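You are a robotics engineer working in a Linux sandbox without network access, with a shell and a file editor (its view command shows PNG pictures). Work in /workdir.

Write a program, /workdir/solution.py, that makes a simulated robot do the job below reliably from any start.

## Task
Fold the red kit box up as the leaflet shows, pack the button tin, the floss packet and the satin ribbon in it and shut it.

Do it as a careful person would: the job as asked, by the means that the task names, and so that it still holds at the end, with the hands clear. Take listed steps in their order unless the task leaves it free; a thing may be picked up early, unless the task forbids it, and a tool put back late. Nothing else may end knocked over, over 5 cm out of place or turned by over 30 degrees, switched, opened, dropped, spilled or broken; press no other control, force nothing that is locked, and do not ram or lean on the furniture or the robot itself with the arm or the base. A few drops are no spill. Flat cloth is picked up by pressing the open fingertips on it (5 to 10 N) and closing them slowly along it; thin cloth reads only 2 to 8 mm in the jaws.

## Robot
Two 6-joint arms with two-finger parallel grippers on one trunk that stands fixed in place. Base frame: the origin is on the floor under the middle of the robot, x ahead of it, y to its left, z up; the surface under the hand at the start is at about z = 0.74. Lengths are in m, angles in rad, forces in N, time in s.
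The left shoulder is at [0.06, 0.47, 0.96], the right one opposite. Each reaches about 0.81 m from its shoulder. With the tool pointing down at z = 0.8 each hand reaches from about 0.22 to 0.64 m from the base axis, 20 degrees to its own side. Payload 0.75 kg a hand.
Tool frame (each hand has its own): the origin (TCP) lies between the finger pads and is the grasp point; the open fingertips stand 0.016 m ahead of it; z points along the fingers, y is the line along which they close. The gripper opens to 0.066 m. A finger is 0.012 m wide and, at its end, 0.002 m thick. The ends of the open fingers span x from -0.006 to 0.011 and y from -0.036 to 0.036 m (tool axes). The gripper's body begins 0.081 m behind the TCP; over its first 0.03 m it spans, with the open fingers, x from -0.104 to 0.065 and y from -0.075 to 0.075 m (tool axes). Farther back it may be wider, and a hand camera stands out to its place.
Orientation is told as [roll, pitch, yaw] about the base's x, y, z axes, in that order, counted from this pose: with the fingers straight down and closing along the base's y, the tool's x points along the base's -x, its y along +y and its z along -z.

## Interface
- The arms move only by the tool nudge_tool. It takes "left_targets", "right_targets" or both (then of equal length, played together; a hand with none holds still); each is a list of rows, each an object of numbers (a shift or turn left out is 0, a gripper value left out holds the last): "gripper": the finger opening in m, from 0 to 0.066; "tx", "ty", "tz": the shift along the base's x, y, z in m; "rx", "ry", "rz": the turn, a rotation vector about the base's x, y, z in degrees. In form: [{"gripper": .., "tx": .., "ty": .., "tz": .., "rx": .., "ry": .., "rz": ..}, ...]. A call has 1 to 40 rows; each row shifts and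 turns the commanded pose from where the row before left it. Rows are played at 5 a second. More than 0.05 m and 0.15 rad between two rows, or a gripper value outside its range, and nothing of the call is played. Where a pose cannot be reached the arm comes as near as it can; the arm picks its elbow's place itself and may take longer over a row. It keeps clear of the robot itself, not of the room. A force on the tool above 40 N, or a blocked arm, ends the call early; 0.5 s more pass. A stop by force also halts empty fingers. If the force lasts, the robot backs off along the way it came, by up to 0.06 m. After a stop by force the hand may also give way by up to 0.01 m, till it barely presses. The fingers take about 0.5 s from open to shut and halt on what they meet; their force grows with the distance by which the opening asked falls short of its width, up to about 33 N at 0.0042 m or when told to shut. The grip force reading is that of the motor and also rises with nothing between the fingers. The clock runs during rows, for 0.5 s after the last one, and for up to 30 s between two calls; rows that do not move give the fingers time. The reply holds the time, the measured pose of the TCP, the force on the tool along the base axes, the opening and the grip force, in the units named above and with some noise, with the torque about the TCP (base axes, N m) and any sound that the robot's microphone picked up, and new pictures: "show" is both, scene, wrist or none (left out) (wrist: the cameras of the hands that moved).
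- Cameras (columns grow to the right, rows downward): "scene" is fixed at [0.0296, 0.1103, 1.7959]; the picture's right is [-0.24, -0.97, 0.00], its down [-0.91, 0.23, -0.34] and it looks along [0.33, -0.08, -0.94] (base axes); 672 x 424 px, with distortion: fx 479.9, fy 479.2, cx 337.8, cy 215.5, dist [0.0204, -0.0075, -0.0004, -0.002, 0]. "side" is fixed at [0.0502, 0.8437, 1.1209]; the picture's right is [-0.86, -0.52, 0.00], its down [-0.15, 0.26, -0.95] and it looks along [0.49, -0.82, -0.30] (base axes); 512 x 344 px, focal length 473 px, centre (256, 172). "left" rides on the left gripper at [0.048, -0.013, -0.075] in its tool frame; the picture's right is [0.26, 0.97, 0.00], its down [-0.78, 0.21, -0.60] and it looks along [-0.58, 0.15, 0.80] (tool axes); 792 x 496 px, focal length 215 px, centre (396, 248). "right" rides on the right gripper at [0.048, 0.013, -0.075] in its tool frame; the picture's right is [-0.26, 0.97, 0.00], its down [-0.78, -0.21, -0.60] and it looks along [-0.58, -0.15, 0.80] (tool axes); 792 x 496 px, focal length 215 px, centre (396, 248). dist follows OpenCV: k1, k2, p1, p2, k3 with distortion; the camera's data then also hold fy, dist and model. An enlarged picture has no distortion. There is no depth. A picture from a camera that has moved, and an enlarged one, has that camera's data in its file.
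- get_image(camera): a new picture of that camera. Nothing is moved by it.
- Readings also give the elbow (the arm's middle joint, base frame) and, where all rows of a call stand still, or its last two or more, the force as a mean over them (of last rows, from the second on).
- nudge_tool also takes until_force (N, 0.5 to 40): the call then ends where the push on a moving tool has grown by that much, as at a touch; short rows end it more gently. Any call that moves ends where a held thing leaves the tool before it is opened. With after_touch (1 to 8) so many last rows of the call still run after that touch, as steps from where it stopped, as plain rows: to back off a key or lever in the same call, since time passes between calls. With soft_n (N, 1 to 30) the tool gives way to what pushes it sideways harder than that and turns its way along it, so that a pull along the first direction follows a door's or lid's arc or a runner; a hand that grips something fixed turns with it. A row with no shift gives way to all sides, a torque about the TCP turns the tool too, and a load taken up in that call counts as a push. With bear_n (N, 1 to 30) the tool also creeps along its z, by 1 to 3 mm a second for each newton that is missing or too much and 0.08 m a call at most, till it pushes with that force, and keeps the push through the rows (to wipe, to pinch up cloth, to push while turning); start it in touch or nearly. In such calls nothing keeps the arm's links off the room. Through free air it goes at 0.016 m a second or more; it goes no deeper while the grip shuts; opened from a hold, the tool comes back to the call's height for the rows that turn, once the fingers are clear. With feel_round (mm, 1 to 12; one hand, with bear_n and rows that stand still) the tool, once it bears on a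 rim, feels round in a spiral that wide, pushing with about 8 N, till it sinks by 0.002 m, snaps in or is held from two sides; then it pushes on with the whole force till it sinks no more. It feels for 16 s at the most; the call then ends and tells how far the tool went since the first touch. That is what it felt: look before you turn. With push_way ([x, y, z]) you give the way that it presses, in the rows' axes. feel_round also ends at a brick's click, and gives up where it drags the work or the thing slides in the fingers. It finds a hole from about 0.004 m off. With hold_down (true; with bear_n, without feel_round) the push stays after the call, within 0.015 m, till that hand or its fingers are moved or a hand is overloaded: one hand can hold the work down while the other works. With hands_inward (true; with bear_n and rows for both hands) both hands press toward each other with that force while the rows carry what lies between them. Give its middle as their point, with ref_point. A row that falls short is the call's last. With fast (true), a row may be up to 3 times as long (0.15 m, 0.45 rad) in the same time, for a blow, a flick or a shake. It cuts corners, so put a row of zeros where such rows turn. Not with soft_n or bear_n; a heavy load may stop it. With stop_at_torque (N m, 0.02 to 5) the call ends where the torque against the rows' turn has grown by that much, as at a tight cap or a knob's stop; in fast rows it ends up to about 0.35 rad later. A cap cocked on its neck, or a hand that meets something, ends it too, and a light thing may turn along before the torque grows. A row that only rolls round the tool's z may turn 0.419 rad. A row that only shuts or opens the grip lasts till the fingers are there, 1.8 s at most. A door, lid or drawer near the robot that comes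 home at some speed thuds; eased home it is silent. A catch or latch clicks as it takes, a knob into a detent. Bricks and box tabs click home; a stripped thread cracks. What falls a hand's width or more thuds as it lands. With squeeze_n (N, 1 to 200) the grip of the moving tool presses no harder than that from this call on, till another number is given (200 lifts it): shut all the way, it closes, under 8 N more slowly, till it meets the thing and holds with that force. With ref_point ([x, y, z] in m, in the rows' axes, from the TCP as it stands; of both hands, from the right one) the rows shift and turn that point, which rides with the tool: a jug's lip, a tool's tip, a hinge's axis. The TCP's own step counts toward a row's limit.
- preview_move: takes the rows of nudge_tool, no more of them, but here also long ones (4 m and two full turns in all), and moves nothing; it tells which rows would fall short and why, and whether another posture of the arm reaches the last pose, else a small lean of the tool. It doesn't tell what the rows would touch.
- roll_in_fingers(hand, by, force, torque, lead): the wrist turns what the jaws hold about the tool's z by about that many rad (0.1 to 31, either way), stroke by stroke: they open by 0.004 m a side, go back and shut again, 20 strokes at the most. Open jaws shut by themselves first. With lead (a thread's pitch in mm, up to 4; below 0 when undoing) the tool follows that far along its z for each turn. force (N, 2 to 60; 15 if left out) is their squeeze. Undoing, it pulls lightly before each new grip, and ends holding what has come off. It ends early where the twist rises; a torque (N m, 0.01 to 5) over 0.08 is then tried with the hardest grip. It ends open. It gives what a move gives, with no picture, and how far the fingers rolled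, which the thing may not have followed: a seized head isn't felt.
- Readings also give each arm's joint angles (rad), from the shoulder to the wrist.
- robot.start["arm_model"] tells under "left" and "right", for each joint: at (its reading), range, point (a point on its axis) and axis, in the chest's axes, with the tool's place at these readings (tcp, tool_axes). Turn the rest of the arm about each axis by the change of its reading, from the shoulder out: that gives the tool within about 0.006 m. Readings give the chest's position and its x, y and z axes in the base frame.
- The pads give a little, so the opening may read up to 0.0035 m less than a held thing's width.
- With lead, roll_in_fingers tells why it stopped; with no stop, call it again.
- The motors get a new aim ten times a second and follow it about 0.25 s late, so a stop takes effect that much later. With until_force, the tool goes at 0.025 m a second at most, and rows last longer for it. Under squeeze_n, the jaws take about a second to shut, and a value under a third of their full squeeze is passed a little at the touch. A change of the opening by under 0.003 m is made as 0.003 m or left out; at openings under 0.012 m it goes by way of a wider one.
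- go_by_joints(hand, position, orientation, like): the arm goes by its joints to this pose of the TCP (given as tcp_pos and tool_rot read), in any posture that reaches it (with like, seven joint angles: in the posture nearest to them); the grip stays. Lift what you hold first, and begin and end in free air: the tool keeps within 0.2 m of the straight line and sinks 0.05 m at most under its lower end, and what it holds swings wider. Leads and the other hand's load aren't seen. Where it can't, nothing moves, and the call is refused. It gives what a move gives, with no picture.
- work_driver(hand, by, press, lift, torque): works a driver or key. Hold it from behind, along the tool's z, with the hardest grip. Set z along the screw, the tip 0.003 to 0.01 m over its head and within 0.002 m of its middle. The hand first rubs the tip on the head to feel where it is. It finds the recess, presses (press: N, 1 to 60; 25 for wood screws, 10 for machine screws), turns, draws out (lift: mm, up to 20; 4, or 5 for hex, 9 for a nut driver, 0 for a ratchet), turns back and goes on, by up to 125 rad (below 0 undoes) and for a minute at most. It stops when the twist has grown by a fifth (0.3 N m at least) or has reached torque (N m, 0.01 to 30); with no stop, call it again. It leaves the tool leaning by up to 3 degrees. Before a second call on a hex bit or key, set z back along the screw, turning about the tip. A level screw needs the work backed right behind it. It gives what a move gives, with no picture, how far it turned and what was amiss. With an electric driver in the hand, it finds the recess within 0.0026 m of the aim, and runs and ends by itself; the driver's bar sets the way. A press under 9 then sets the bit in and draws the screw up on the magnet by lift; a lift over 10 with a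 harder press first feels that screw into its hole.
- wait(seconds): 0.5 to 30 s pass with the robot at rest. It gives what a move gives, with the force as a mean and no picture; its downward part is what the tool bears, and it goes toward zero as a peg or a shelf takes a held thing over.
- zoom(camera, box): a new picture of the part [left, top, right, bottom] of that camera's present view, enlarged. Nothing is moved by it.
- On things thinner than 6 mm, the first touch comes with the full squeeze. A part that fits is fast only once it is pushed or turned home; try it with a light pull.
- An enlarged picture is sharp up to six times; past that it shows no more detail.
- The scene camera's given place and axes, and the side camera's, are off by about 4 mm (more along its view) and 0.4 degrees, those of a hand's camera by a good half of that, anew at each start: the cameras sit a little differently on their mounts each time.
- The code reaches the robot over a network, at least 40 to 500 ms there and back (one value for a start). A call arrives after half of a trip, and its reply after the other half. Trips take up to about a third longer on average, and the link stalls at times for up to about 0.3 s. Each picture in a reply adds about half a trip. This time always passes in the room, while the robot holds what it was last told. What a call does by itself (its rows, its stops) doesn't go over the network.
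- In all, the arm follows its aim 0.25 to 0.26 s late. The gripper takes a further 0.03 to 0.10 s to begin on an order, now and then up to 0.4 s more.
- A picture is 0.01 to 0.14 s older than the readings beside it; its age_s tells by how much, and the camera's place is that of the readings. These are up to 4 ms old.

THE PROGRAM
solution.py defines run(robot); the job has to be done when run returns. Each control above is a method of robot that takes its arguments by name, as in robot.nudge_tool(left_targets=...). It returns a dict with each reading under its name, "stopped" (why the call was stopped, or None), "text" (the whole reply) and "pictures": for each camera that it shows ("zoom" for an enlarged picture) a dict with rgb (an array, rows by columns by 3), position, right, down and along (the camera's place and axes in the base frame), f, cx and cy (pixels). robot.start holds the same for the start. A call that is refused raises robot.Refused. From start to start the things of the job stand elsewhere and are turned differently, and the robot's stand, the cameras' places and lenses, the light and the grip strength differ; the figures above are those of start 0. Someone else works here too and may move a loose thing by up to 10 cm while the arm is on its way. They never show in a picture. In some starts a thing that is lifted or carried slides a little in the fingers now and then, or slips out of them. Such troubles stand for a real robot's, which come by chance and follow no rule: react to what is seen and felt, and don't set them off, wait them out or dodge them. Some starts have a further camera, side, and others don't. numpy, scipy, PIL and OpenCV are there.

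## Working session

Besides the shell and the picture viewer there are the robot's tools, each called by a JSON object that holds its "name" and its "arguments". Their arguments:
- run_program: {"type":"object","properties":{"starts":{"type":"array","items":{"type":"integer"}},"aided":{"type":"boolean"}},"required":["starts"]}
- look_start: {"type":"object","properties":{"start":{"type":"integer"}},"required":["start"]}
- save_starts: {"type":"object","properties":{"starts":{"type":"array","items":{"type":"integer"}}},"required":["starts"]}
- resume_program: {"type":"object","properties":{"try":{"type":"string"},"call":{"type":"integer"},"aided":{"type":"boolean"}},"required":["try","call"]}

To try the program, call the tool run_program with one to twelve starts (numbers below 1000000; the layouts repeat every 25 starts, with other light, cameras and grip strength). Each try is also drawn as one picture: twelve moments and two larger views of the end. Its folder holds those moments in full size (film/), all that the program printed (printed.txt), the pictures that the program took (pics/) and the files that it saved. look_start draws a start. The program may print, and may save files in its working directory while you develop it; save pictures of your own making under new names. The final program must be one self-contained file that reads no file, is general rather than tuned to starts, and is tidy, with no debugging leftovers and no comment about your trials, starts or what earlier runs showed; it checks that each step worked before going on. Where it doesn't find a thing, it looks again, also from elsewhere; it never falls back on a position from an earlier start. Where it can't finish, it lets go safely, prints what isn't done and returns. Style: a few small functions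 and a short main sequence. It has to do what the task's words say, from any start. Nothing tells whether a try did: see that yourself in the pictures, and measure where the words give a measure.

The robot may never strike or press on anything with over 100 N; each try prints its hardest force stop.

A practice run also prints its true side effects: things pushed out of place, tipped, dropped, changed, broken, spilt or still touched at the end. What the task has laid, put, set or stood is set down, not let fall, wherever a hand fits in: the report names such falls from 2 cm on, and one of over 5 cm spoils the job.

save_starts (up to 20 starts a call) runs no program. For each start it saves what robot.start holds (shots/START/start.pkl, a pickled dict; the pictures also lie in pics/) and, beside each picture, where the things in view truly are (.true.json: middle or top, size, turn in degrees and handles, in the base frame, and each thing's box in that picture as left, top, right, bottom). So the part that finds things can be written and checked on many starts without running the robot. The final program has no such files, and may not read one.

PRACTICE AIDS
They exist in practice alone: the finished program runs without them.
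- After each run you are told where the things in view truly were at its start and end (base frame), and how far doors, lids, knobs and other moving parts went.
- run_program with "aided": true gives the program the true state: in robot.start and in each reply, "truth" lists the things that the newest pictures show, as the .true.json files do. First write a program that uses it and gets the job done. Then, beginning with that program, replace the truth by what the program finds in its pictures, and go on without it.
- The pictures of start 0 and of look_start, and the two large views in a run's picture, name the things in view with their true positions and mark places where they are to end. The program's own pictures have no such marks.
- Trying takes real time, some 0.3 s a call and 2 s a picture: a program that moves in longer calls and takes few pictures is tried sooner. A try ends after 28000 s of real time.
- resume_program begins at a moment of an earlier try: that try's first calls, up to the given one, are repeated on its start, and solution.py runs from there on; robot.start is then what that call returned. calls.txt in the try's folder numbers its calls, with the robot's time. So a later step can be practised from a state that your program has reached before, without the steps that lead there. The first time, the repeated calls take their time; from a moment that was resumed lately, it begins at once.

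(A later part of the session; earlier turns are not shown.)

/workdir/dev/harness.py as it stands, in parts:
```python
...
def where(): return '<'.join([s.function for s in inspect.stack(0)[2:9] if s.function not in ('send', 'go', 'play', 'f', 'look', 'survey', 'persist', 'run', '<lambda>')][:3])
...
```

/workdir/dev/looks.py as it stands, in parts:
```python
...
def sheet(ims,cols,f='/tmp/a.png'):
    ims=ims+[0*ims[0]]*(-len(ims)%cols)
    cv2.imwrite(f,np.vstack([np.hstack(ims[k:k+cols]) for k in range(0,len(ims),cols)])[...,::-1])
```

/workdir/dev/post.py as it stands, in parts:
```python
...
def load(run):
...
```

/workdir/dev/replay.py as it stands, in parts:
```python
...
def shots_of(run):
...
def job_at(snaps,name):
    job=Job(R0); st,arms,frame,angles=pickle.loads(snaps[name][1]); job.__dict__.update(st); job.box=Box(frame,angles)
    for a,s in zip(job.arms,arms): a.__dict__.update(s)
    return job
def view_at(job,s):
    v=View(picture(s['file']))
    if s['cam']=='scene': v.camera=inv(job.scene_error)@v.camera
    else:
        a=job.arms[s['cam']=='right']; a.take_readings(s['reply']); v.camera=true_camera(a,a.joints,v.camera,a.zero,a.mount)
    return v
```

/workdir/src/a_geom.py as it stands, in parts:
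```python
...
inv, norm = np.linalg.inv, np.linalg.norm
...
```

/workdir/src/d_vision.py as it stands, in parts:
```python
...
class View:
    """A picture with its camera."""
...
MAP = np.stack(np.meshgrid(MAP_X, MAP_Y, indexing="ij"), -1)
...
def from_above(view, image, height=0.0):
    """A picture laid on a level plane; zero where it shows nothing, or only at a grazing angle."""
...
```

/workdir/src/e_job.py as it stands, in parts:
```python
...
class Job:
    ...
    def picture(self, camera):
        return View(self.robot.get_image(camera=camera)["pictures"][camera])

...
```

```bash
cd /workdir && cat dev/harness.py dev/replay.py dev/p.sh dev/post.py dev/check.py /tmp/w/s5.py /tmp/w/flt.py /tmp/w/ed.py /tmp/w/it2.py /tmp/w/r1.py dev/mont.py dev/looks.py; ls runs | tail -8; ls runs/050_start0* | head -20; nproc; free -g; df -h . | tail -1
```

```text
# ======================= DEV HARNESS =======================
import pickle, traceback, base64, inspect, time
np.set_printoptions(precision=1, suppress=True, linewidth=220)
def short_name(n, side):
    n = n[12:]; r, l = ('near', 'far') if side > 0 else ('far', 'near')
    n = n.replace('right', r).replace('left', l).replace('lid wing', 'wing')
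    return {'front wall': 'front', 'wall top': 'rim', 'inner wall': 'inner', 'back wall': 'back', 'lid flap': 'flap'}.get(n, n)
class Proxy:
    def __init__(s, robot): s.r = robot; s.start = robot.start; s.Refused = robot.Refused; s.n = 0; s.truth = robot.start.get('truth'); s.last = robot.start; s.snaps = {}; s.looks = []; s.calls = []; s.known = {}
    def __getattr__(s, name):
        def f(**kw):
            r = getattr(s.r, name)(**kw); s.n += 1
            if r.get('pictures'): s.truth = r.get('truth'); s.known.update({t['name']: t for t in s.truth or []})
            if 'clock' in r: s.last = r
            s.calls.append((s.n, name, kw, {k: v for k, v in r.items() if k != 'pictures'}))
            if r.get('heard') or r['stopped']: print(f'  #{s.n} !!', (r['stopped'] or '')[:150], r.get('heard') or '', where())
            return r
        return f
def where(): return '<'.join([s.function for s in inspect.stack(0)[2:9] if s.function not in ('send', 'go', 'play', 'f', 'look', 'survey', 'persist', 'run', '<lambda>')][:3])
def true_box(job):
    side = job.side; T = job.robot.truth or []; ang = dict(job.box.angles); piv = {}; c = None
    for t in T:
        if t['name'] == 'red kit box': c = t
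        elif 'now' in t and t['name'].startswith('red kit box'):
            n = short_name(t['name'], side)
            if n in PANELS: piv[n] = 1000 * np.array(t['pivot'])
    for k, t in job.robot.known.items():
        if 'now' in t and k.startswith('red kit box'): ang[short_name(k, side)] = t['now']
    if 'red kit box inner wall' in job.robot.known: ang['inner'] += ang['rim']
    G = getattr(job, 'G', np.eye(4)); b0 = Box(inv(G) @ job.box.frame, ang)
    def f(x):
        b = shifted(b0, x); e = [x * 1e-3]
        if c: e.append(b.frame[:2, 3] - 1000 * np.array(c['centre'][:2]))
        for n, p in piv.items():
            e.append(np.cross(p - b.spot(n, 0, 0), b.way(np.cross(PANELS[n][1], Z), n)) * (1 if PANELS[n][0] == 'base' or abs(ang[PANELS[n][0]]) < 2 else 0.3))
        return np.concatenate(e)
    return Box(G @ shifted(b0, least_squares(f, np.zeros(3)).x).frame, ang), c, set(piv)
def abbr(n): return ''.join(w[0] for w in n.split()) if ' ' in n else n
def place_of(b): return f"({b.frame[0,3]:.0f},{b.frame[1,3]:.0f},{b.yaw:.1f})"
def brief(b): return place_of(b) + ' ' + ' '.join(f"{abbr(n)}={a:.0f}" for n, a in b.angles.items() if abs(a) > 1.5)
_look, _agreement, _play, _find_item, _persist, _adjust, _lid_angle = look, agreement, play, find_item, persist, adjust, lid_angle
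LAST = {}; VERB = [0]
def agreement(view, box):
    LAST.update(view=view, box=box, agree=_agreement(view, box)); return LAST['agree']
def look(job, arm, *creases, doubt=3):
    belief = (job.box.frame, dict(job.box.angles)); LAST.pop('agree', None)
    try: _look(job, arm, *creases, doubt=doubt)
    finally:
        if 'agree' in LAST:
            e = LAST['box']; b, c, seen = true_box(job); d = e.frame[:2, 3] - b.frame[:2, 3]
            job.robot.looks.append(dict(n=job.robot.n, arm=arm.name, camera=LAST['view'].camera, creases=creases, belief=belief, true=(b.frame, dict(b.angles)), seen=seen, doubt=doubt))
            odd = norm(d) > 3 or abs(e.yaw - b.yaw) > 1.2
            print(f'  #{job.robot.n} {"F" if arm is job.front else "L"}', *(f'{abbr(n)} {e.angles[n]:.0f}/{b.angles[n]:.0f}' for n in creases), place_of(e) if odd or not creases else '',
                  f'ERR {d} {e.yaw - b.yaw:.1f}' if odd else '', f"a={LAST['agree']:.2f}" if LAST['agree'] < 0.7 else '', f"tilt {c['tilt']}" if c and c['tilt'] else '')
def lid_angle(job):
    a = _lid_angle(job); b = true_box(job)[0]; print(f'  #{job.robot.n} lid_angle {a:.0f} /', *(f'{abbr(n)}={b.angles[n]:.0f}' for n in ('back', 'lid', 'flap', 'far wing', 'near wing')), place_of(b)); return a
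def adjust(job, shots):
    LAST['cal'] = (len(shots), round(_adjust(job, shots), 1)); return LAST['cal'][1]
def find_item(view, name, *a):
    p = _find_item(view, name, *a); r = JOB.robot; t = r.known.get(name); w = where(); tp = t and carry(getattr(JOB, 'G', np.eye(4)), 1000 * np.array(t['centre']))
    e = p[:2] - tp[:2] if t and p is not None else None
    if 'clear_table' not in w.split('<')[:2] and 'lid_angle' not in w or (e is not None and norm(e) > 10):
        print(f'  #{r.n} {name.split()[1]}', p if p is None else p.round(), f'err {e}' if e is not None and norm(e) > 2.5 else '', f"true {tp} {t['yaw']} tilt {t['tilt']}" if t and (p is None or t['tilt']) else '', w.replace('sight<', '').split('<')[0])
    return p
def play(plans, **o):
    try: _play(plans, **o)
    finally:
      for self in plans:
        r = self.robot.last; e = self.tool[:3, 3] - self.goal[:3, 3]
        if VERB[0]: print(f"#{self.robot.n} t={r['clock']:.0f} {self.name[0]} {where()} err{e} rot{rotation_between(self.goal, self.tool)} F{np.array(r[self.name+'_wrist_force'])} w={self.opening:.1f}")
def snap(job, name):
    st = {k: v for k, v in job.__dict__.items() if k not in ('robot', 'arms', 'box')}
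    job.robot.snaps[name] = (job.robot.n, pickle.dumps((st, [{k: v for k, v in a.__dict__.items() if k != 'robot'} for a in job.arms], job.box.frame, job.box.angles)))
def restore(job, n, blob):
    st, arms, frame, angles = pickle.loads(base64.b64decode(blob)); job.__dict__.update(st); job.box = Box(frame, angles); job.robot.n = n
    for a, d in zip(job.arms, arms): a.__dict__.update(d)
NAMES = 'cal near far ears hem lock bears fwing nwing flap back tin floss ribbon shut'.split()
def steps(job, last=None):
    for name, (_, place, step) in list(zip(NAMES, STEPS))[NAMES.index(FROM) + 1 if FROM in NAMES else 0:]:
        if not persist(job, place, step): print('GAVE UP', name); break
        if name == 'cal': job.G = job.box.frame @ inv(true_box(job)[0].frame); print('  cal', LAST['cal'], 'side', job.side, place_of(job.box), 'G', job.box.frame[:2, 3] - carry(inv(job.G), job.box.frame[:3, 3])[:2])
        snap(job, name); print(f'== {name} #{job.robot.n} t={job.robot.last["clock"]:.0f}')
        if name == last: return
    let_go(job); job.scene(); print('END', brief(true_box(job)[0]), f't={job.robot.last["clock"]:.0f}')
def tip_in_box(job, arm, finger=None):
    T = arm.tool; return carry(inv(job.box.frame), T[:3, 3] + fingertip(T[:3, :3], arm.opening, finger, [-Z])) + [0, 0, CARD / 2]
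def force(job, arm): return inv(job.box.frame)[:3, :3] @ job.robot.last[arm.name + '_wrist_force']
def run(robot):
    global JOB
    robot = Proxy(robot); JOB = job = Job(robot)
    try:
        if RESUME: restore(job, *min(RESUME, key=lambda r: norm(np.subtract(r[0], robot.start['left_joint angles'] + robot.start['right_joint angles'])))[1:])
        if RESUME: snap(job, 'resumed')
        script(job)
    except Exception: print(traceback.format_exc())
    pickle.dump((robot.snaps, robot.looks, robot.calls), open('dev.pkl', 'wb'))
    print('\n' * 3000)
"""pictures of a run by call number"""
exec(open('/workdir/dev/looks.py').read())
def shots_of(run):
    d=glob.glob(f'/workdir/runs/{run}*')[0]; snaps,looks,calls=pickle.load(open(d+'/dev.pkl','rb'))
    got=[(n,kw['camera'],r) for n,name,kw,r in calls if name=='get_image']
    files=sorted([f for f in glob.glob(d+'/pics/*.png') if not os.path.basename(f).startswith('000')],key=lambda f:int(os.path.basename(f).split('_')[0]))
    files=files[len(files)-len(got):]; out={}
    for (n,cam,r),f in zip(got,files):
        assert f.endswith(cam+'.png'),(f,cam)
        out[n]=dict(cam=cam,file=f,truth=r.get('truth'),reply=[q for k,_,_,q in calls if k<=n and 'left_joint angles' in q][-1])
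    return out,snaps,looks,calls
class R0: start=pickle.load(open('/workdir/shots/0/start.pkl','rb'))
def job_at(snaps,name):
    job=Job(R0); st,arms,frame,angles=pickle.loads(snaps[name][1]); job.__dict__.update(st); job.box=Box(frame,angles)
    for a,s in zip(job.arms,arms): a.__dict__.update(s)
    return job
def view_at(job,s):
    v=View(picture(s['file']))
    if s['cam']=='scene': v.camera=inv(job.scene_error)@v.camera
    else:
        a=job.arms[s['cam']=='right']; a.take_readings(s['reply']); v.camera=true_camera(a,a.joints,v.camera,a.zero,a.mount)
    return v
#!/bin/bash
# p.sh NNN [width]: printed output of a run
for d in /workdir/runs/$1_*; do echo "== $(basename $d)"; grep -v '^ *$' $d/printed.txt | grep -v '^    \|^  File\|was stopped\|were stopped' | sed 's/(the readings are.*//' | cut -c1-${2:-230}; done
"""post.py run from to: tip positions in the box frame for each call"""
import sys,glob,pickle
for f in sorted(glob.glob('/workdir/src/[a-y]_*.py')): exec(compile(open(f).read(),f,'exec'))
np.set_printoptions(precision=1, suppress=True, linewidth=200)
class R: start=pickle.load(open('/workdir/shots/0/start.pkl','rb'))
def load(run):
    d=glob.glob(f'/workdir/runs/{run}*')[0]; snaps,looks,calls=pickle.load(open(d+'/dev.pkl','rb'))
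    job=Job(R)
    if snaps: blob=list(snaps.values())[-1][1]
    else:
        import re,base64
        blob=base64.b64decode(re.search(r"RESUME = \(\d+, '(.*?)'\)",open(d+'/solution.py').read()).group(1))
    st,arms,frame,angles=pickle.loads(blob); job.__dict__.update(st); job.box=Box(frame,angles)
    for a,s in zip(job.arms,arms): a.__dict__.update(s)
    return d,job,snaps,looks,calls
if __name__=='__main__':
  d,job,snaps,looks,calls=load(sys.argv[1])
  for n,name,kw,r in calls:
    for l in looks:
        if l['n']<=n: job.box=Box(*l['true'])
    if name!='nudge_tool' or not int(sys.argv[2])<=n<=int(sys.argv[3]): continue
    for a in job.arms:
        if a.name+'_targets' in kw:
            a.take_readings(r); T=a.tool; I=inv(job.box.frame)
            tips=[carry(I,T[:3,3]+fingertip(T[:3,:3],a.opening,s*T[:3,1],[-Z]))+[0,0,CARD/2] for s in (1,-1)]
            print(n,a.name[0],len(kw[a.name+'_targets']),'tips',*(tips if a.opening>3 else tips[:1]),'F',I[:3,:3]@r[a.name+'_wrist_force'],f'w={a.opening:.1f}',r['stopped'] or '')
"""offline kinematic + clearance check: python3 check.py side script"""
import sys,glob,pickle,inspect
from scipy.spatial import cKDTree
for f in sorted(glob.glob('/workdir/src/[a-y]_*.py')): exec(compile(open(f).read(),f,'exec'))
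np.set_printoptions(precision=2, suppress=True, linewidth=200)
def boxpts(x,y,z,st=7):
    g=[np.linspace(a,b,2+int(abs(b-a)/st)) for a,b in (x,y,z)]; P=np.stack(np.meshgrid(*g),-1).reshape(-1,3)
    m=np.zeros(len(P),bool)
    for k,(a,b) in enumerate((x,y,z)): m|=(P[:,k]==a)|(P[:,k]==b)
    return P[m]
def finger(w,s):
    P=[]
    for d in np.r_[0:30:3,30:92:6]:
        k=min(d,65); P.append(boxpts((-3.5-.404*k,7.5+.25*k),(w/2-.35+.105*min(d,50),w/2+1.15+.445*min(d,58)),(16-d,16-d),5)*[1,s,1])
    return np.concatenate(P)
def body(side): return np.concatenate([boxpts((-18,18),(-75,75),(-100,-75)),boxpts((36,62),(-13*side-12,-13*side+12),(-88,-62)),boxpts((-115,-60),(-25,25),(-140,-85)),boxpts((-60,-18),(-20,20),(-110,-90)),boxpts((-25,25),(-40,40),(-225,-100),10)])
BODY={s:body(s) for s in (1,-1)}; FING={}
def cloud(arm,q,w):
    T=arm.forward(q); w=round(w)
    if w not in FING: FING[w]=np.r_[finger(w,1),finger(w,-1)]
    wr=T[:3,3]-T[:3,2]*200; F=about_z(q[0])@about_y(q[1]+q[2])
    fore=boxpts((-25,25),(-35,35),(-300,0),14)@F.T+wr
    return carry(T,FING[w]),np.r_[carry(T,BODY[arm.side]),fore]
def panelpts(box):
    r,c=np.nonzero(BLANK[::8,::8]>=0); n=BLANK[::8,::8][r,c]; P=np.c_[c*4-400,r*4-400,0*r]; F=panel_frames(box)[n]
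    return np.einsum('nij,nj->ni',F[:,:3,:3],P)+F[:,:3,3],n
NAMES=list(PANELS); CLOCK=[0]
_rows=Arm.rows
_step=Arm.step
def rows(self,path,speeds,seconds=0):
    self.log=getattr(self,'log',[])+list(path[::3])+[path[-1]]; return _rows(self,path,speeds,seconds)
def step(self,q):
    if inspect.stack(0)[1].function not in ('<genexpr>','bear'): self.log=getattr(self,'log',[])+[q]
    return _step(self,q)
Arm.step=step
def play(plans,**o):
    for a,r in plans.items(): send(a,r)
def send(self,rows,**o):
    CLOCK[0]+=len(rows)*.2+.9; self.joints=self.planned
    w0=self.opening
    for r in rows:
        if 'gripper' in r: self.opening=max(1000*r['gripper'],HELD[0] if len(rows)==2 else 0)
    log=getattr(self,'log',[]); self.log=[]
    if not log or QUIET[0]: return
    other=[a for a in JOB.arms if a is not self][0]; tree=cKDTree(np.concatenate(cloud(other,other.planned,other.opening)))
    bp,bn=panelpts(JOB.box); up=bp[:,2]>TABLE+5; bp,bn=np.r_[bp[up],[[0,0,0]]],np.r_[bn[up],0]; bt=cKDTree(bp)
    m=dict(table=999,hand=999,leaf=999,slab=999); hitb=(999,''); hitf=(999,'')
    for k,q in enumerate(log):
        f,b=cloud(self,q,self.opening if k>len(log)/4 else w0); a=np.r_[f,b]
        m['table']=min(m['table'],b[:,2].min()-TABLE); m['hand']=min(m['hand'],tree.query(a[::2],distance_upper_bound=120)[0].min())
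        l=a[(a[:,2]<TABLE+270)&(a[:,1]>-200)&(a[:,1]<450)]
        if len(l): m['leaf']=min(m['leaf'],(605+0.36*(l[:,2]-TABLE)-l[:,0]).min())
        m['slab']=min(m['slab'],np.hypot(np.maximum(a[:,0]-175,0),np.maximum(a[:,2]-835,0)).min())
        d,i=bt.query(b,distance_upper_bound=60); j=d.argmin()
        if d[j]<hitb[0]: hitb=(d[j],NAMES[bn[i[j]]])
        d,i=bt.query(f,distance_upper_bound=60); j=d.argmin()
        if d[j]<hitf[0]: hitf=(d[j],NAMES[bn[i[j]]])
    Q=np.array(log); st=[s.function for s in inspect.stack()[1:5] if s.function not in ('<module>','main','play')]
    print(f"{'<'.join(st)[:38]:38s} {'F' if self is JOB.front else 'L'} n{len(rows):2d} q2<{Q[:,1].max():.2f} q4 {abs(Q[:,3]).max():.1f} q5 {Q[:,4].min():.2f}..{Q[:,4].max():.2f} q6 {abs(Q[:,5]).max():.1f} |",' '.join(f'{k} {v:.0f}' for k,v in m.items() if v<60),'|',*(f'{t} {h[1]} {h[0]:.0f}' for t,h in (('body',hitb),('fing',hitf)) if h[0]<25))
Arm.rows=rows; Arm.send=send; QUIET=[False]; HELD=[1.0]
class R:
    start=pickle.load(open('/workdir/shots/0/start.pkl','rb'))
    def wait(seconds): CLOCK[0]+=seconds
JOB=job=Job(R); SIDE=int(sys.argv[1]); job.box=Box(lying_at(440,40*SIDE,0,SIDE))
def look(*a,**k): pass
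exec(open(sys.argv[2]).read()); print('clock',round(CLOCK[0]))
# offline walk through the whole sequence with perfect looks
REST={'near side':86,'far side':86,'near front ear':75,'far front ear':75,'inner':78,'near back ear':95,'far back ear':95,'near wing':92,'far wing':92,'flap':80}
class V: pass
job.view=lambda arm: V; job.scene=lambda: V
job.items={'button tin':np.array([358,318,24.]),'floss packet':np.array([500,450,-29.]),'satin ribbon':np.array([573,-221,0.])}
TRUE=job.items
def find_item(v,name,h=None): return job.items[name].copy() if h is None else None
def bare_table(v): return (abs(MAP[...,1])<520)&(MAP[...,0]>250)
_sd=set_down
def set_down(job,arm,name,place,floor): job.items[name]=np.array(place,float); _sd(job,arm,name,place,floor)
_g=grasp
def grasp(job,arm,name):
    HELD[0]=ITEMS[name][1]; r=_g(job,arm,name); HELD[0]=1; return r
n=[0]
def lid_angle(job):
    stand_by(job,job.front,170); n[0]+=1; return [0,84,92][n[0]-1]
QUIET[0]=True; DX,DY=map(float,sys.argv[3:5])
for a in job.arms: park(a)
QUIET[0]=False
for title,place,step in STEPS[1:]:
    print('==',title)
    if place:
        QUIET[0]=True; bring(job,place[0]+DX,place[1]+DY); QUIET[0]=False
    try: step(job)
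    except Trouble as e: print("FAIL",e)
let_go(job)
import sys,re
for l in open(sys.argv[1]):
    l=l.rstrip()
    if l.startswith('=='): print(l); continue
    p=l.split('|')
    if len(p)<3: print(l); continue
    m=dict(re.findall(r'(\w+) (-?\d+)',p[1])); b=re.search(r'body .*? (\d+)',p[2])
    if int(m.get('hand',99))<28 or int(m.get('table',99))<26 or int(m.get('leaf',99))<12 or int(m.get('slab',99))<15 or (b and int(b.group(1))<12) or (l.startswith('fly') and re.search(r'fing .* [0-6]$',p[2])): print(l[:44],'|',p[1],'|',p[2])
def sub(f, old, new, count=1):
    f='/workdir/src/'+f if not f.startswith('/') else f
    s=open(f).read(); assert s.count(old)>=1,(f,old); open(f,'w').write(s.replace(old,new,count))
def between(f, start, stop, new):
    f='/workdir/src/'+f if not f.startswith('/') else f
    s=open(f).read(); a=s.index(start); z=s.index(stop,a) if stop else len(s); open(f,'w').write(s[:a]+new+s[z:])
A,B,C,D,E,F,G,H,M='a_geom.py b_arm.py c_box.py d_vision.py e_job.py f_fold.py g_pack.py h_shut.py y_main.py'.split()
exec(open('/workdir/dev/looks.py').read())
for s in sorted(int(d.split('/')[-1]) for d in glob.glob('/workdir/shots/*')):
  T={}; o=[]
  for f in glob.glob(f'/workdir/shots/{s}/pics/*.true.json'):
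      t=json.load(open(f)); t=t if isinstance(t,list) else t.get('things',t)
      for x in t: T[x['name']]=x
  for cam in ('scene','left','right'):
    v=View(picture(f'/workdir/shots/{s}/pics/000_{cam}.png')); o.append('|'+cam[0])
    if cam=='scene':
        t0=time.time(); b=find_box(v,[Box(lying_at(430,0,0,k)) for k in (1,-1)]); c=T['red kit box']
        o.append('box None' if b is None else f"box {norm(b.frame[:2,3]-1000*np.array(c['centre'][:2])):.0f}/{(np.degrees(np.arctan2(b.frame[1,0],b.frame[0,0]))-c['yaw']+90)%180-90:.0f}")
    for n in ITEMS:
        p=find_item(v,n)
        if p is None: o.append('-'); continue
        x=T.get(n); e=norm(p[:2]-1000*np.array(x['centre'][:2])) if x else -1
        o.append(f"{n.split()[1][0]}{e:.0f}"+('' if 'ribbon' in n else f"/{(p[2]-x['yaw']+90)%180-90:.0f}")+('!!!' if e>35 else ''))
  print(s,*o)
exec(open('/workdir/dev/replay.py').read())
S,snaps,*_=shots_of('050_start0'); job=job_at(snaps,'cal'); ims=[]
for n,h in ((435,18),(437,18),(442,90),(447,20),(450,20),(455,20)):
    v=view_at(job,S[n]); c=(413,-463) if n<440 else (415,-35); i,j=int(c[0]/2.5),int((c[1]+750)/2.5)
    m=item_mask(v,'satin ribbon',h)[i-32:i+32,j-32:j+32]; a=from_above(v,v.rgb,h)[i-32:i+32,j-32:j+32]
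    ims.append(cv2.resize(np.vstack([a,np.dstack([m*255]*3)]),None,fx=3.5,fy=3.5,interpolation=cv2.INTER_NEAREST))
sheet(ims,6)
import sys, numpy as np
from PIL import Image, ImageDraw
# usage: mont.py out cols scale files...
out, cols, sc = sys.argv[1], int(sys.argv[2]), float(sys.argv[3]); fs = sys.argv[4:]
ims = [Image.open(f).convert('RGB') for f in fs]
ims = [i.resize((int(i.width*sc), int(i.height*sc)), Image.LANCZOS) for i in ims]
w, h = max(i.width for i in ims), max(i.height for i in ims)
M = Image.new('RGB', (w*cols, h*((len(ims)+cols-1)//cols)))
for k, (i, f) in enumerate(zip(ims, fs)):
    ImageDraw.Draw(i).text((3, 3), f.split('/')[-1], fill=(255, 255, 0))
    M.paste(i, (w*(k % cols), h*(k//cols)))
M.save(out)
"""offline data set of looks"""
import sys,glob,pickle,json,os,time
for f in sorted(glob.glob('/workdir/src/[a-y]_*.py')): exec(compile(open(f).read(),f,'exec'))
np.set_printoptions(precision=1, suppress=True, linewidth=200)
def brief(b): return f"({b.frame[0,3]:.1f},{b.frame[1,3]:.1f},{np.degrees(np.arctan2(b.frame[1,0],b.frame[0,0])):.1f}) " + ' '.join(f"{''.join(w[0] for w in n.split()) if ' ' in n else n}={a:.0f}" for n, a in b.angles.items() if abs(a) > 1.5)
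def short_name(n, side):
    n = n[12:]; r, l = ('near', 'far') if side > 0 else ('far', 'near')
    n = n.replace('right', r).replace('left', l).replace('lid wing', 'wing')
    return {'front wall': 'front', 'wall top': 'rim', 'inner wall': 'inner', 'back wall': 'back', 'lid flap': 'flap'}.get(n, n)
def picture(f):
    p=json.load(open(f[:-4]+'.json')); p['rgb']=cv2.imread(f)[...,::-1].copy(); return p
def load(*runs):
    out=[]
    for run in runs:
      for d in sorted(glob.glob(f'/workdir/runs/{run}*')):
        if not os.path.exists(d+'/dev.pkl'): continue
        snaps,looks,calls=pickle.load(open(d+'/dev.pkl','rb'))
        shots=[(n,kw['camera']) for n,name,kw,r in calls if name=='get_image' and kw['camera']!='scene']
        files=sorted([f for f in glob.glob(d+'/pics/*.png') if f.endswith(('left.png','right.png')) and not os.path.basename(f).startswith('000')],key=lambda f:int(os.path.basename(f).split('_')[0]))
        files=files[len(files)-len(shots):]
        for l in looks:
            k=max(i for i,(n,c) in enumerate(shots) if n<=l['n'])
            assert files[k].endswith(l['arm']+'.png'),(files[k],l['arm'])
            ang=dict(l['true'][1]); side=round(np.linalg.det(l['true'][0])); got={}
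            for n,_,_,r in calls:
                if n<=l['n']:
                    for t in r.get('truth') or []:
                        if 'now' in t and t['name'].startswith('red kit box'): got[short_name(t['name'],side)]=t['now']
            if 'inner' in got: got['inner']+=got.get('rim',0)
            l['true']=(l['true'][0],{**ang,**got})
            out.append(dict(l,file=files[k],run=os.path.basename(d)))
    return out
def view_of(l):
    v=View(picture(l['file'])); v.camera=l['camera']; return v
def draw(v,boxes,scale=1):
    im=cv2.resize(v.rgb,None,fx=scale,fy=scale)
    for b,c in boxes:
        px=visible_edges(v,v.camera,b)[2]
        for p in px: cv2.circle(im,tuple(np.int32(np.round((p+.5)*scale-.5))),0 if scale<1.5 else 1,c,-1)
    return im
def sheet(ims,cols,f='/tmp/a.png'):
    ims=ims+[0*ims[0]]*(-len(ims)%cols)
    cv2.imwrite(f,np.vstack([np.hstack(ims[k:k+cols]) for k in range(0,len(ims),cols)])[...,::-1])
043_start0
044_start0
045_start0
046_start0
047_start0
048_start0
050_start0
050_start8
calls.txt
dev.pkl
film
film.png
pics
printed.txt
solution.py
2
               total        used        free      shared  buff/cache   available
Mem:               3           0           3           0           0           3
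Swap:              0           0           0
/dev/vda        252G  2.9G   79G   4% /
```

```bash
cd /workdir && dev/p.sh 050 160 | head -230
```

```text
== 050_start0
  cal (10, np.float64(2.4)) side 1 (401,38,-4.6) G [-4.   2.4]
== cal #26 t=60
  #34 F (454,0,-0.9)   
  #39 F ns -0/0    
  #44 F ns 9/10    
  #50 F ns 89/88    
== near #50 t=121
  #59 F (379,47,-0.8)   
  #64 F fs 0/0    
  #69 F fs 6/8    
  #75 F fs 84/84    
== far #75 t=187
  #81 F ffe -2/-1    
  #87 F ffe 74/74    
  #89 F nfe -13/-13    
  #95 F nfe 75/75    
== ears #95 t=256
  #104 F (395,-24,-0.6)   
  #109 F inner 3/0    
  #114 F inner 0/0   a=0.66 
  #119 F inner 0/0    
  #124 F inner 0/0    
  #129 F inner -0/0   a=0.70 
  #134 F inner 3/2    
  #139 F inner 18/17   a=0.69 
  #145 F inner 76/74    
== hem #145 t=395
  #148 F front 15/0 inner 58/74    
  #157 F front 45/45 inner 70/67 (395,-24,-0.8) ERR [ 0.9 -3.2] 0.1  
  #176 !!  click, click grip<seat_tabs<lock_front_wall
  #188 F front 88/90 inner 82/179    
  #218 F front 88/90 inner 160/179    
== lock #218 t=606
  #223 L fbe 15/-1    
  #229 L fbe 96/103    
  #231 L nbe -13/-12    
Trouble: row 11 (row 11: the arm would meet the robot's body; short by 0.007 m and 0.0 rad)
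  #241 F (389,-31,-2.2)   
  #246 L fbe 96/103    
  #248 L nbe -13/-12    
Trouble: row 11 (row 11: the arm would meet the robot's body; short by 0.004 m and 0.0 rad)
  #258 F (389,-32,-2.3)   
  #263 L fbe 97/103    
  #265 L nbe -13/-12    
Trouble: row 11 (row 11: the arm would meet the robot's body; short by 0.006 m and 0.0 rad)
  #275 F (390,-32,-2.4)   
  #280 L fbe 97/103    
  #282 L nbe -13/-12    
  #288 L nbe 98/97    
== bears #288 t=784
  #297 F (394,121,-0.5)   
  #302 L fw 1/0    
  #307 L fw 7/10    
  #313 L fw 95/94    
== fwing #313 t=851
  #322 F (430,164,0.7)   
  #327 L nw 0/0    
  #332 L nw 10/11    
  #338 L nw 95/95    
== nwing #338 t=916
  #344 L flap 0/0    
  #349 L flap 2/0    
  #354 L flap 5/3    
  #359 L flap 28/26    
  #365 L flap 74/82    
  #371 L flap 87/89    
== flap #371 t=1019
  #380 F (401,7,-0.4)   
  #385 L back 0/0    
  #394 L back 18/18    
  #401 L back 33/34    
== back #402 t=1116
  #405 tin [351. 319.  25.]   close_in
  #407 tin [351. 319.  25.] err [-2.  -1.5]  close_in
  #411 F (401,8,0.3)  a=0.54 
  #412 tin [428.  44.  90.]  true [429.   43.5 820. ] 90.0 tilt 1 set_down
  #417 tin [429.  39.  90.]   set_down
== tin #417 t=1145
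  #420 packet [538. 389.  45.]   close_in
  #422 packet [537. 388.  47.]   close_in
  #426 F (401,8,0.2)  a=0.56 
  #427 packet [370.  30.  90.]  true [371.   28.3 819. ] -90.0 tilt 1 set_down
  #432 packet [371.  29.  90.]   set_down
== floss #432 t=1171
  #435 ribbon [ 412. -464.  180.]   close_in
  #437 ribbon [ 413. -463.   45.]   close_in
  #441 L (400,7,0.3)  a=0.59 
  #442 ribbon None  true [416.3 -33.5 821. ] -95.0 tilt 1 set_down
  #447 ribbon None  true [415.3 -34.5 751. ] -95.0 tilt 0 set_down
  #450 ribbon [415. -35.  45.]   search
== ribbon #450 t=1209
  #453 F (401,6,0.2)  a=0.69 
  #455 lid_angle 0 / back=34 lid=-1 flap=79 fw=94 nw=95 (401,8,0.1)
  #468 lid_angle 50 / back=83 lid=57 flap=89 fw=94 nw=95 (402,7,0.6)
  #481 lid_angle 43 / back=83 lid=57 flap=72 fw=94 nw=95 (403,-7,1.1)
  #494 lid_angle 39 / back=83 lid=58 flap=67 fw=94 nw=95 (403,-24,2.3)
  #507 lid_angle 37 / back=84 lid=59 flap=58 fw=94 nw=95 (404,-38,2.9)
Trouble: the lid doesn't stay shut
  #526 F (401,17,4.1) ERR [-4.3 75.4] -0.1 a=0.11 
Trouble: can't find the box
  #561 F (401,18,3.5) ERR [-4.6 77. ] -0.8 a=0.11 
Trouble: can't find the box
  #596 F (401,17,4.1) ERR [-4.6 76.2] -0.2 a=0.11 
Trouble: can't find the box
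  #631 F (401,18,3.9) ERR [-4.7 76.4] -0.4 a=0.11 
Trouble: can't find the box
GAVE UP shut
END (405,-59,4.0) front=90 rim=93 inner=179 back=84 lid=61 flap=37 fs=90 ffe=90 fbe=90 fw=94 ns=91 nfe=90 nbe=92 nw=95 t=1864
== 050_start8
Trouble: the views of the blank don't agree
Trouble: the views of the blank don't agree
Trouble: the views of the blank don't agree
Trouble: the views of the blank don't agree
Trouble: the views of the blank don't agree
GAVE UP cal
END (357,119,-40.0)  t=365
```

View /workdir/runs/050_start0/film.png

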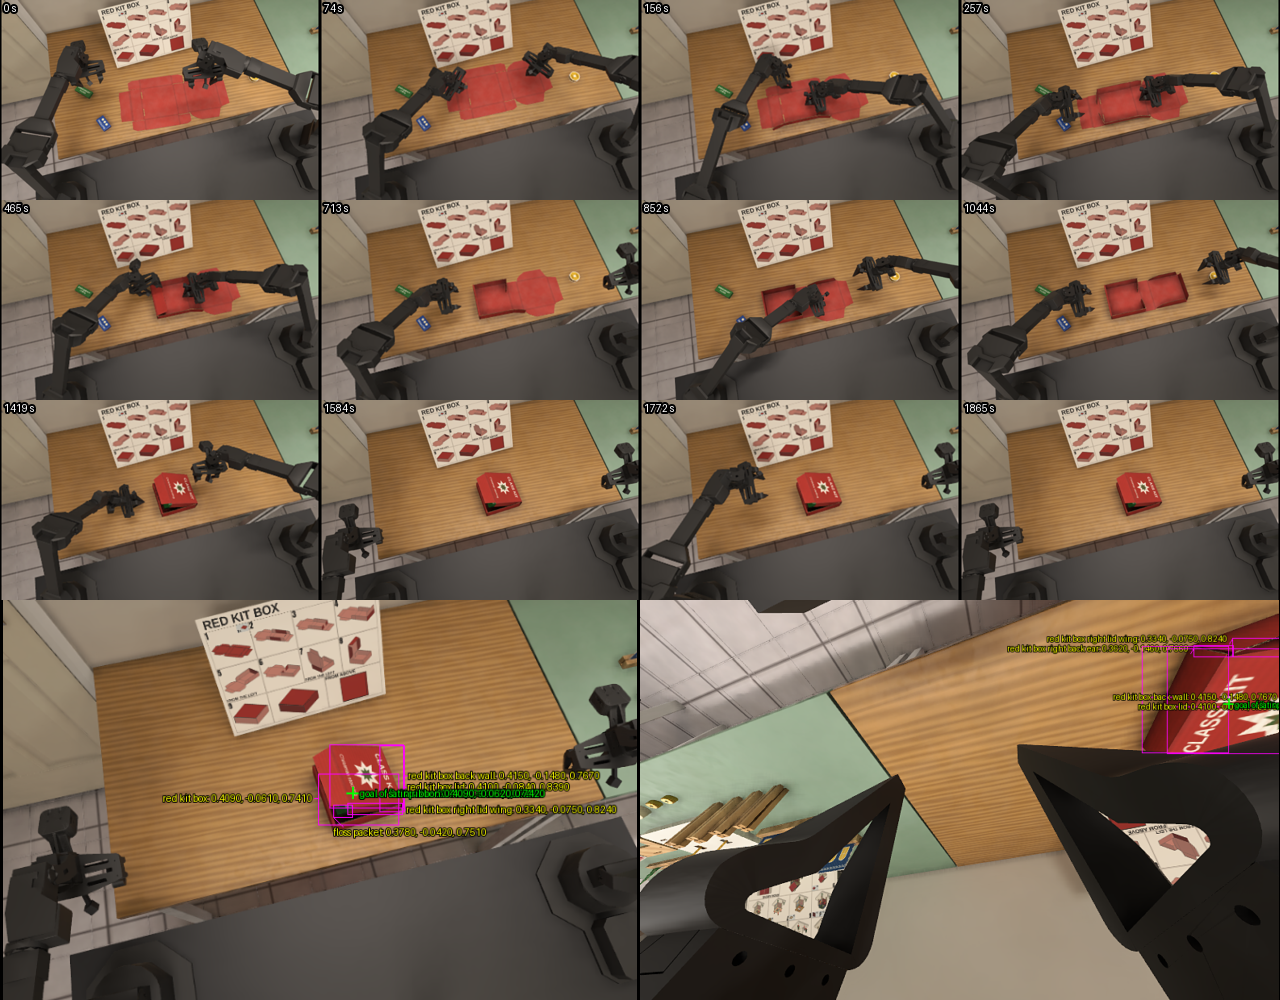

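```bash
cd /workdir && grep -h "click\|thud" runs/0[34]*/printed.txt runs/050*/printed.txt | cut -c1-110 | head -20; cat > /tmp/w/r2.py <<'E'
exec(open('/workdir/dev/replay.py').read())
def truth(s):
    T={}
    for f in glob.glob(f'/workdir/shots/{s}/pics/*.true.json'):
        t=json.load(open(f)); t=t if isinstance(t,list) else t.get('things',t)
        for x in t: T[x['name']]=x
    return T
def crop(v,c,h,n=22,f=4):
    i,j=int(c[0]/2.5),int((c[1]+750)/2.5); a=from_above(v,v.rgb,h)[i-n:i+n,j-n:j+n]
    return cv2.resize(a,None,fx=f,fy=f,interpolation=cv2.INTER_NEAREST)
if __name__=='__main__':
  ims=[]
  for s in sorted(int(d.split('/')[-1]) for d in glob.glob('/workdir/shots/*'))[:29]:
    T=truth(s); v=View(picture(f'/workdir/shots/{s}/pics/000_scene.png'))
    if 'satin ribbon' in T: ims.append(crop(v,1000*np.array(T['satin ribbon']['centre']),18,f=3.5))
  S,snaps,*_=shots_of('050_start0'); job=job_at(snaps,'cal')
  for n,h in ((435,18),(437,18),(442,90),(447,20),(450,20),(455,20)):
    ims.append(crop(view_at(job,S[n]),(413,-463) if n<440 else (415,-35),h,f=3.5))
  sheet(ims,7)
E
python3 /tmp/w/r2.py
```

```text
  #228 !! None click, click
  #157 !! None click, click
  #166 !! None click, click
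  #176 !!  click, click grip<seat_tabs<lock_front_wall
```

View /tmp/a.png

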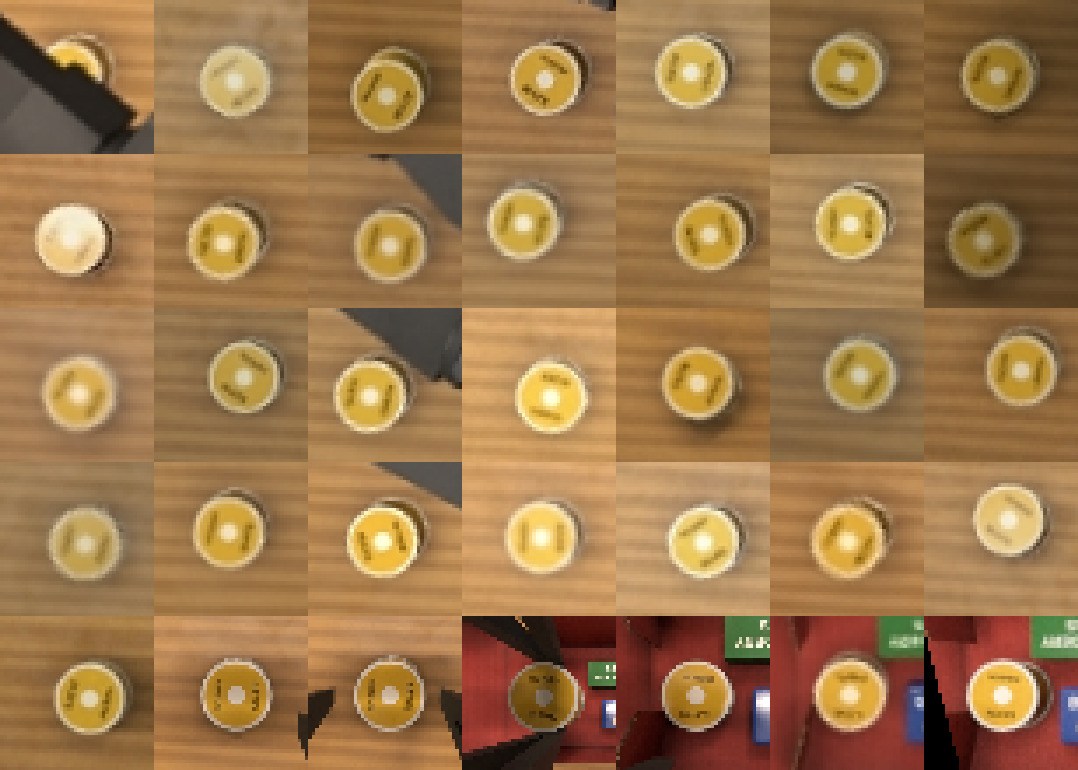

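```bash
cd /workdir && cat > /tmp/w/r3.py <<'E'
__name__='x'; exec(open('/tmp/w/r2.py').read())
def ring_mean(image, inner, outer):
    radius = norm(MAP[:27, :27] - MAP[13, 13], axis=-1)
    ring = np.float32((inner <= radius) & (radius <= outer))
    return cv2.filter2D(image, -1, ring / ring.sum())
def score(v,h):
    red,green,blue=np.moveaxis(from_above(v,v.log,h),-1,0)
    w=blue-0.7*green
    c,l,r=(ring_mean(w,*x) for x in ((0,4),(9,19),(22.3,24.6)))
    sd=np.sqrt(np.maximum(ring_mean(w*w,9,19)-l*l,0))
    s=np.minimum(c-l,2*(r-l))/(sd+0.03)
    ok=(ring_mean(green-blue,9,19)>0.05)&(ring_mean(red-green,9,19)<0.7)&(abs(MAP[...,1])<660)&(MAP[...,0]>170)&(ring_mean(np.float32(red==0),0,25)<0.01)
    return s*ok
def rep(tag,v,h,c):
    s=score(v,h); d=norm(MAP-c[:2],axis=-1); a=np.where(d<30,s,0); b=np.where(d>45,s,0)
    i=np.unravel_index(a.argmax(),a.shape); j=np.unravel_index(b.argmax(),b.shape)
    print(tag,f'{a.max():.1f}/{d[i]:.0f} false {b.max():.1f}',MAP[j] if b.max()>1 else '',end=' | ')
for s in sorted(int(d.split('/')[-1]) for d in glob.glob('/workdir/shots/*')):
    T=truth(s); c=1000*np.array(T['satin ribbon']['centre']) if 'satin ribbon' in T else np.zeros(3)
    for cam in ('scene','left','right'): rep(f'{s}{cam[0]}',View(picture(f'/workdir/shots/{s}/pics/000_{cam}.png')),18,c)
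    print()
S,snaps,*_=shots_of('050_start0'); job=job_at(snaps,'cal')
for n,h in ((435,18),(437,18),(442,90),(447,20),(450,20),(455,20),(468,20),(405,18),(420,18)):
    rep(n,view_at(job,S[n]),h,np.array((413,-463) if n<440 else (415,-35)))
E
python3 /tmp/w/r3.py
```

```text
0s 0.6/29 false 1.4 [ 630. -280.] | 0l 0.0/501 false 1.2 [660. 160.] | 0r 1.7/30 false 0.9  | 
1s 3.0/1 false 1.7 [307.5 440. ] | 1l 0.0/514 false 0.9  | 1r 4.3/10 false 1.0 [392.5 260. ] | 
2s 5.8/12 false 0.9  | 2l 0.0/687 false 1.0  | 2r 0.8/27 false 0.8  | 
3s 5.8/2 false 1.1 [ 212.5 -412.5] | 3l 0.0/639 false 1.0 [ 702.5 -115. ] | 3r 0.9/20 false 1.2 [ 492.5 -427.5] | 
4s 5.8/7 false 1.2 [330.  377.5] | 4l 0.0/615 false 1.0 [345. 385.] | 4r 1.1/20 false 1.1 [ 415. -235.] | 
5s 5.3/7 false 1.2 [440.  527.5] | 5l 0.0/705 false 0.9  | 5r 1.3/22 false 0.8  | 
6s 4.4/6 false 1.0  | 6l 0.0/585 false 0.9  | 6r 4.9/9 false 1.0 [ 687.5 -130. ] | 
7s 0.2/27 false 1.5 [242.5 295. ] | 7l 0.0/639 false 1.2 [ 680.  -207.5] | 7r 0.8/25 false 1.1 [ 517.5 -350. ] | 
8s 4.2/11 false 1.2 [ 300. -135.] | 8l 0.0/780 false 1.0  | 8r 2.6/4 false 0.8  | 
9s 4.9/10 false 1.4 [450. 170.] | 9l 0.0/639 false 1.4 [630.  612.5] | 9r 0.9/4 false 1.2 [ 522.5 -425. ] | 
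10s 4.5/17 false 1.0 [ 897.5 -145. ] | 10l 0.0/615 false 0.8  | 10r 0.5/20 false 1.0 [250.  -67.5] | 
11s 4.7/10 false 1.1 [825.  277.5] | 11l 0.0/615 false 1.0  | 11r 0.8/21 false 1.2 [ 420.  -222.5] | 
25s 4.7/7 false 1.2 [442.5 220. ] | 25l 0.0/501 false 0.9  | 25r 0.7/26 false 1.3 [ 477.5 -357.5] | 
26s 3.8/14 false 1.1 [550. 345.] | 26l 0.0/514 false 1.3 [740.  562.5] | 26r 3.6/11 false 1.1 [ 522.5 -552.5] | 
27s 4.6/4 false 1.1 [277.5 462.5] | 27l 0.0/687 false 1.0 [587.5 540. ] | 27r 0.5/29 false 1.2 [177.5 -85. ] | 
28s 5.1/10 false 0.9  | 28l 0.0/639 false 1.1 [705.  30.] | 28r 0.8/29 false 1.1 [ 470.  -357.5] | 
29s 4.8/15 false 1.4 [340. 375.] | 29l 0.0/615 false 0.7  | 29r 1.4/29 false 1.4 [ 597.5 -532.5] | 
30s 5.3/9 false 1.1 [490.  632.5] | 30l 0.0/705 false 1.0 [437.5 535. ] | 30r 0.4/26 false 0.9  | 
31s 5.3/3 false 1.2 [217.5 235. ] | 31l 0.0/585 false 1.2 [840.  217.5] | 31r 3.6/18 false 1.1 [ 680.  -172.5] | 
32s 5.2/10 false 1.1 [432.5 382.5] | 32l 0.0/639 false 1.1 [697.5 635. ] | 32r 0.5/28 false 1.0 [690. 410.] | 
33s 4.8/17 false 1.3 [392.5 492.5] | 33l 0.0/780 false 0.9  | 33r 3.9/12 false 1.0 [622.5 197.5] | 
34s 3.9/4 false 1.0  | 34l 0.8/23 false 1.2 [417.5 365. ] | 34r 0.4/5 false 1.1 [ 517.5 -477.5] | 
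35s 4.7/8 false 1.2 [ 422.5 -112.5] | 35l 0.6/22 false 1.2 [ 662.5 -215. ] | 35r 1.1/15 false 1.1 [ 535.  -452.5] | 
36s 5.2/2 false 1.0 [395. -80.] | 36l 0.0/615 false 0.9  | 36r 0.5/8 false 0.8  | 
50s 5.2/4 false 1.2 [ 417.5 -135. ] | 50l 0.0/501 false 1.2 [595. -35.] | 50r 1.3/28 false 1.1 [ 512.5 -390. ] | 
51s 4.3/4 false 1.2 [397.5 290. ] | 51l 0.0/514 false 0.9  | 51r 2.4/7 false 1.3 [ 700.  -492.5] | 
52s 4.1/1 false 1.2 [477.5 315. ] | 52l 0.0/687 false 0.8  | 52r 0.6/17 false 1.4 [ 445. -350.] | 
53s 4.1/16 false 1.5 [382.5 400. ] | 53l 0.0/639 false 0.9  | 53r 0.6/12 false 0.9  | 
54s 5.9/7 false 1.4 [642.5 577.5] | 54l 0.0/615 false 0.9  | 54r 4.7/23 false 1.0 [660.  25.] | 
55s 4.8/12 false 1.3 [ 897.5 -125. ] | 55l 0.0/705 false 1.0  | 55r 7.7/9 false 1.0  | 
56s 4.6/12 false 1.1 [252.5 -35. ] | 56l 0.0/585 false 0.8  | 56r 1.9/16 false 0.9  | 
57s 5.0/6 false 1.0 [427.5 307.5] | 57l 0.0/639 false 1.1 [875. 180.] | 57r 0.9/13 false 1.0 [647.5 -47.5] | 
435 7.8/1 false 0.6  | 437 7.1/1 false 0.6  | 442 6.2/4 false 0.8  | 447 3.6/2 false 1.1 [ 535. -170.] | 450 5.2/0 false 2.0 [ 337.5 -600. ] | 455 8.0/0 false 0.9  | 468 0.0/827 false 1.2 [380.   57.5] | 405 0.0/503 false 0.8  | 420 0.0/503 false 0.9  | 
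```

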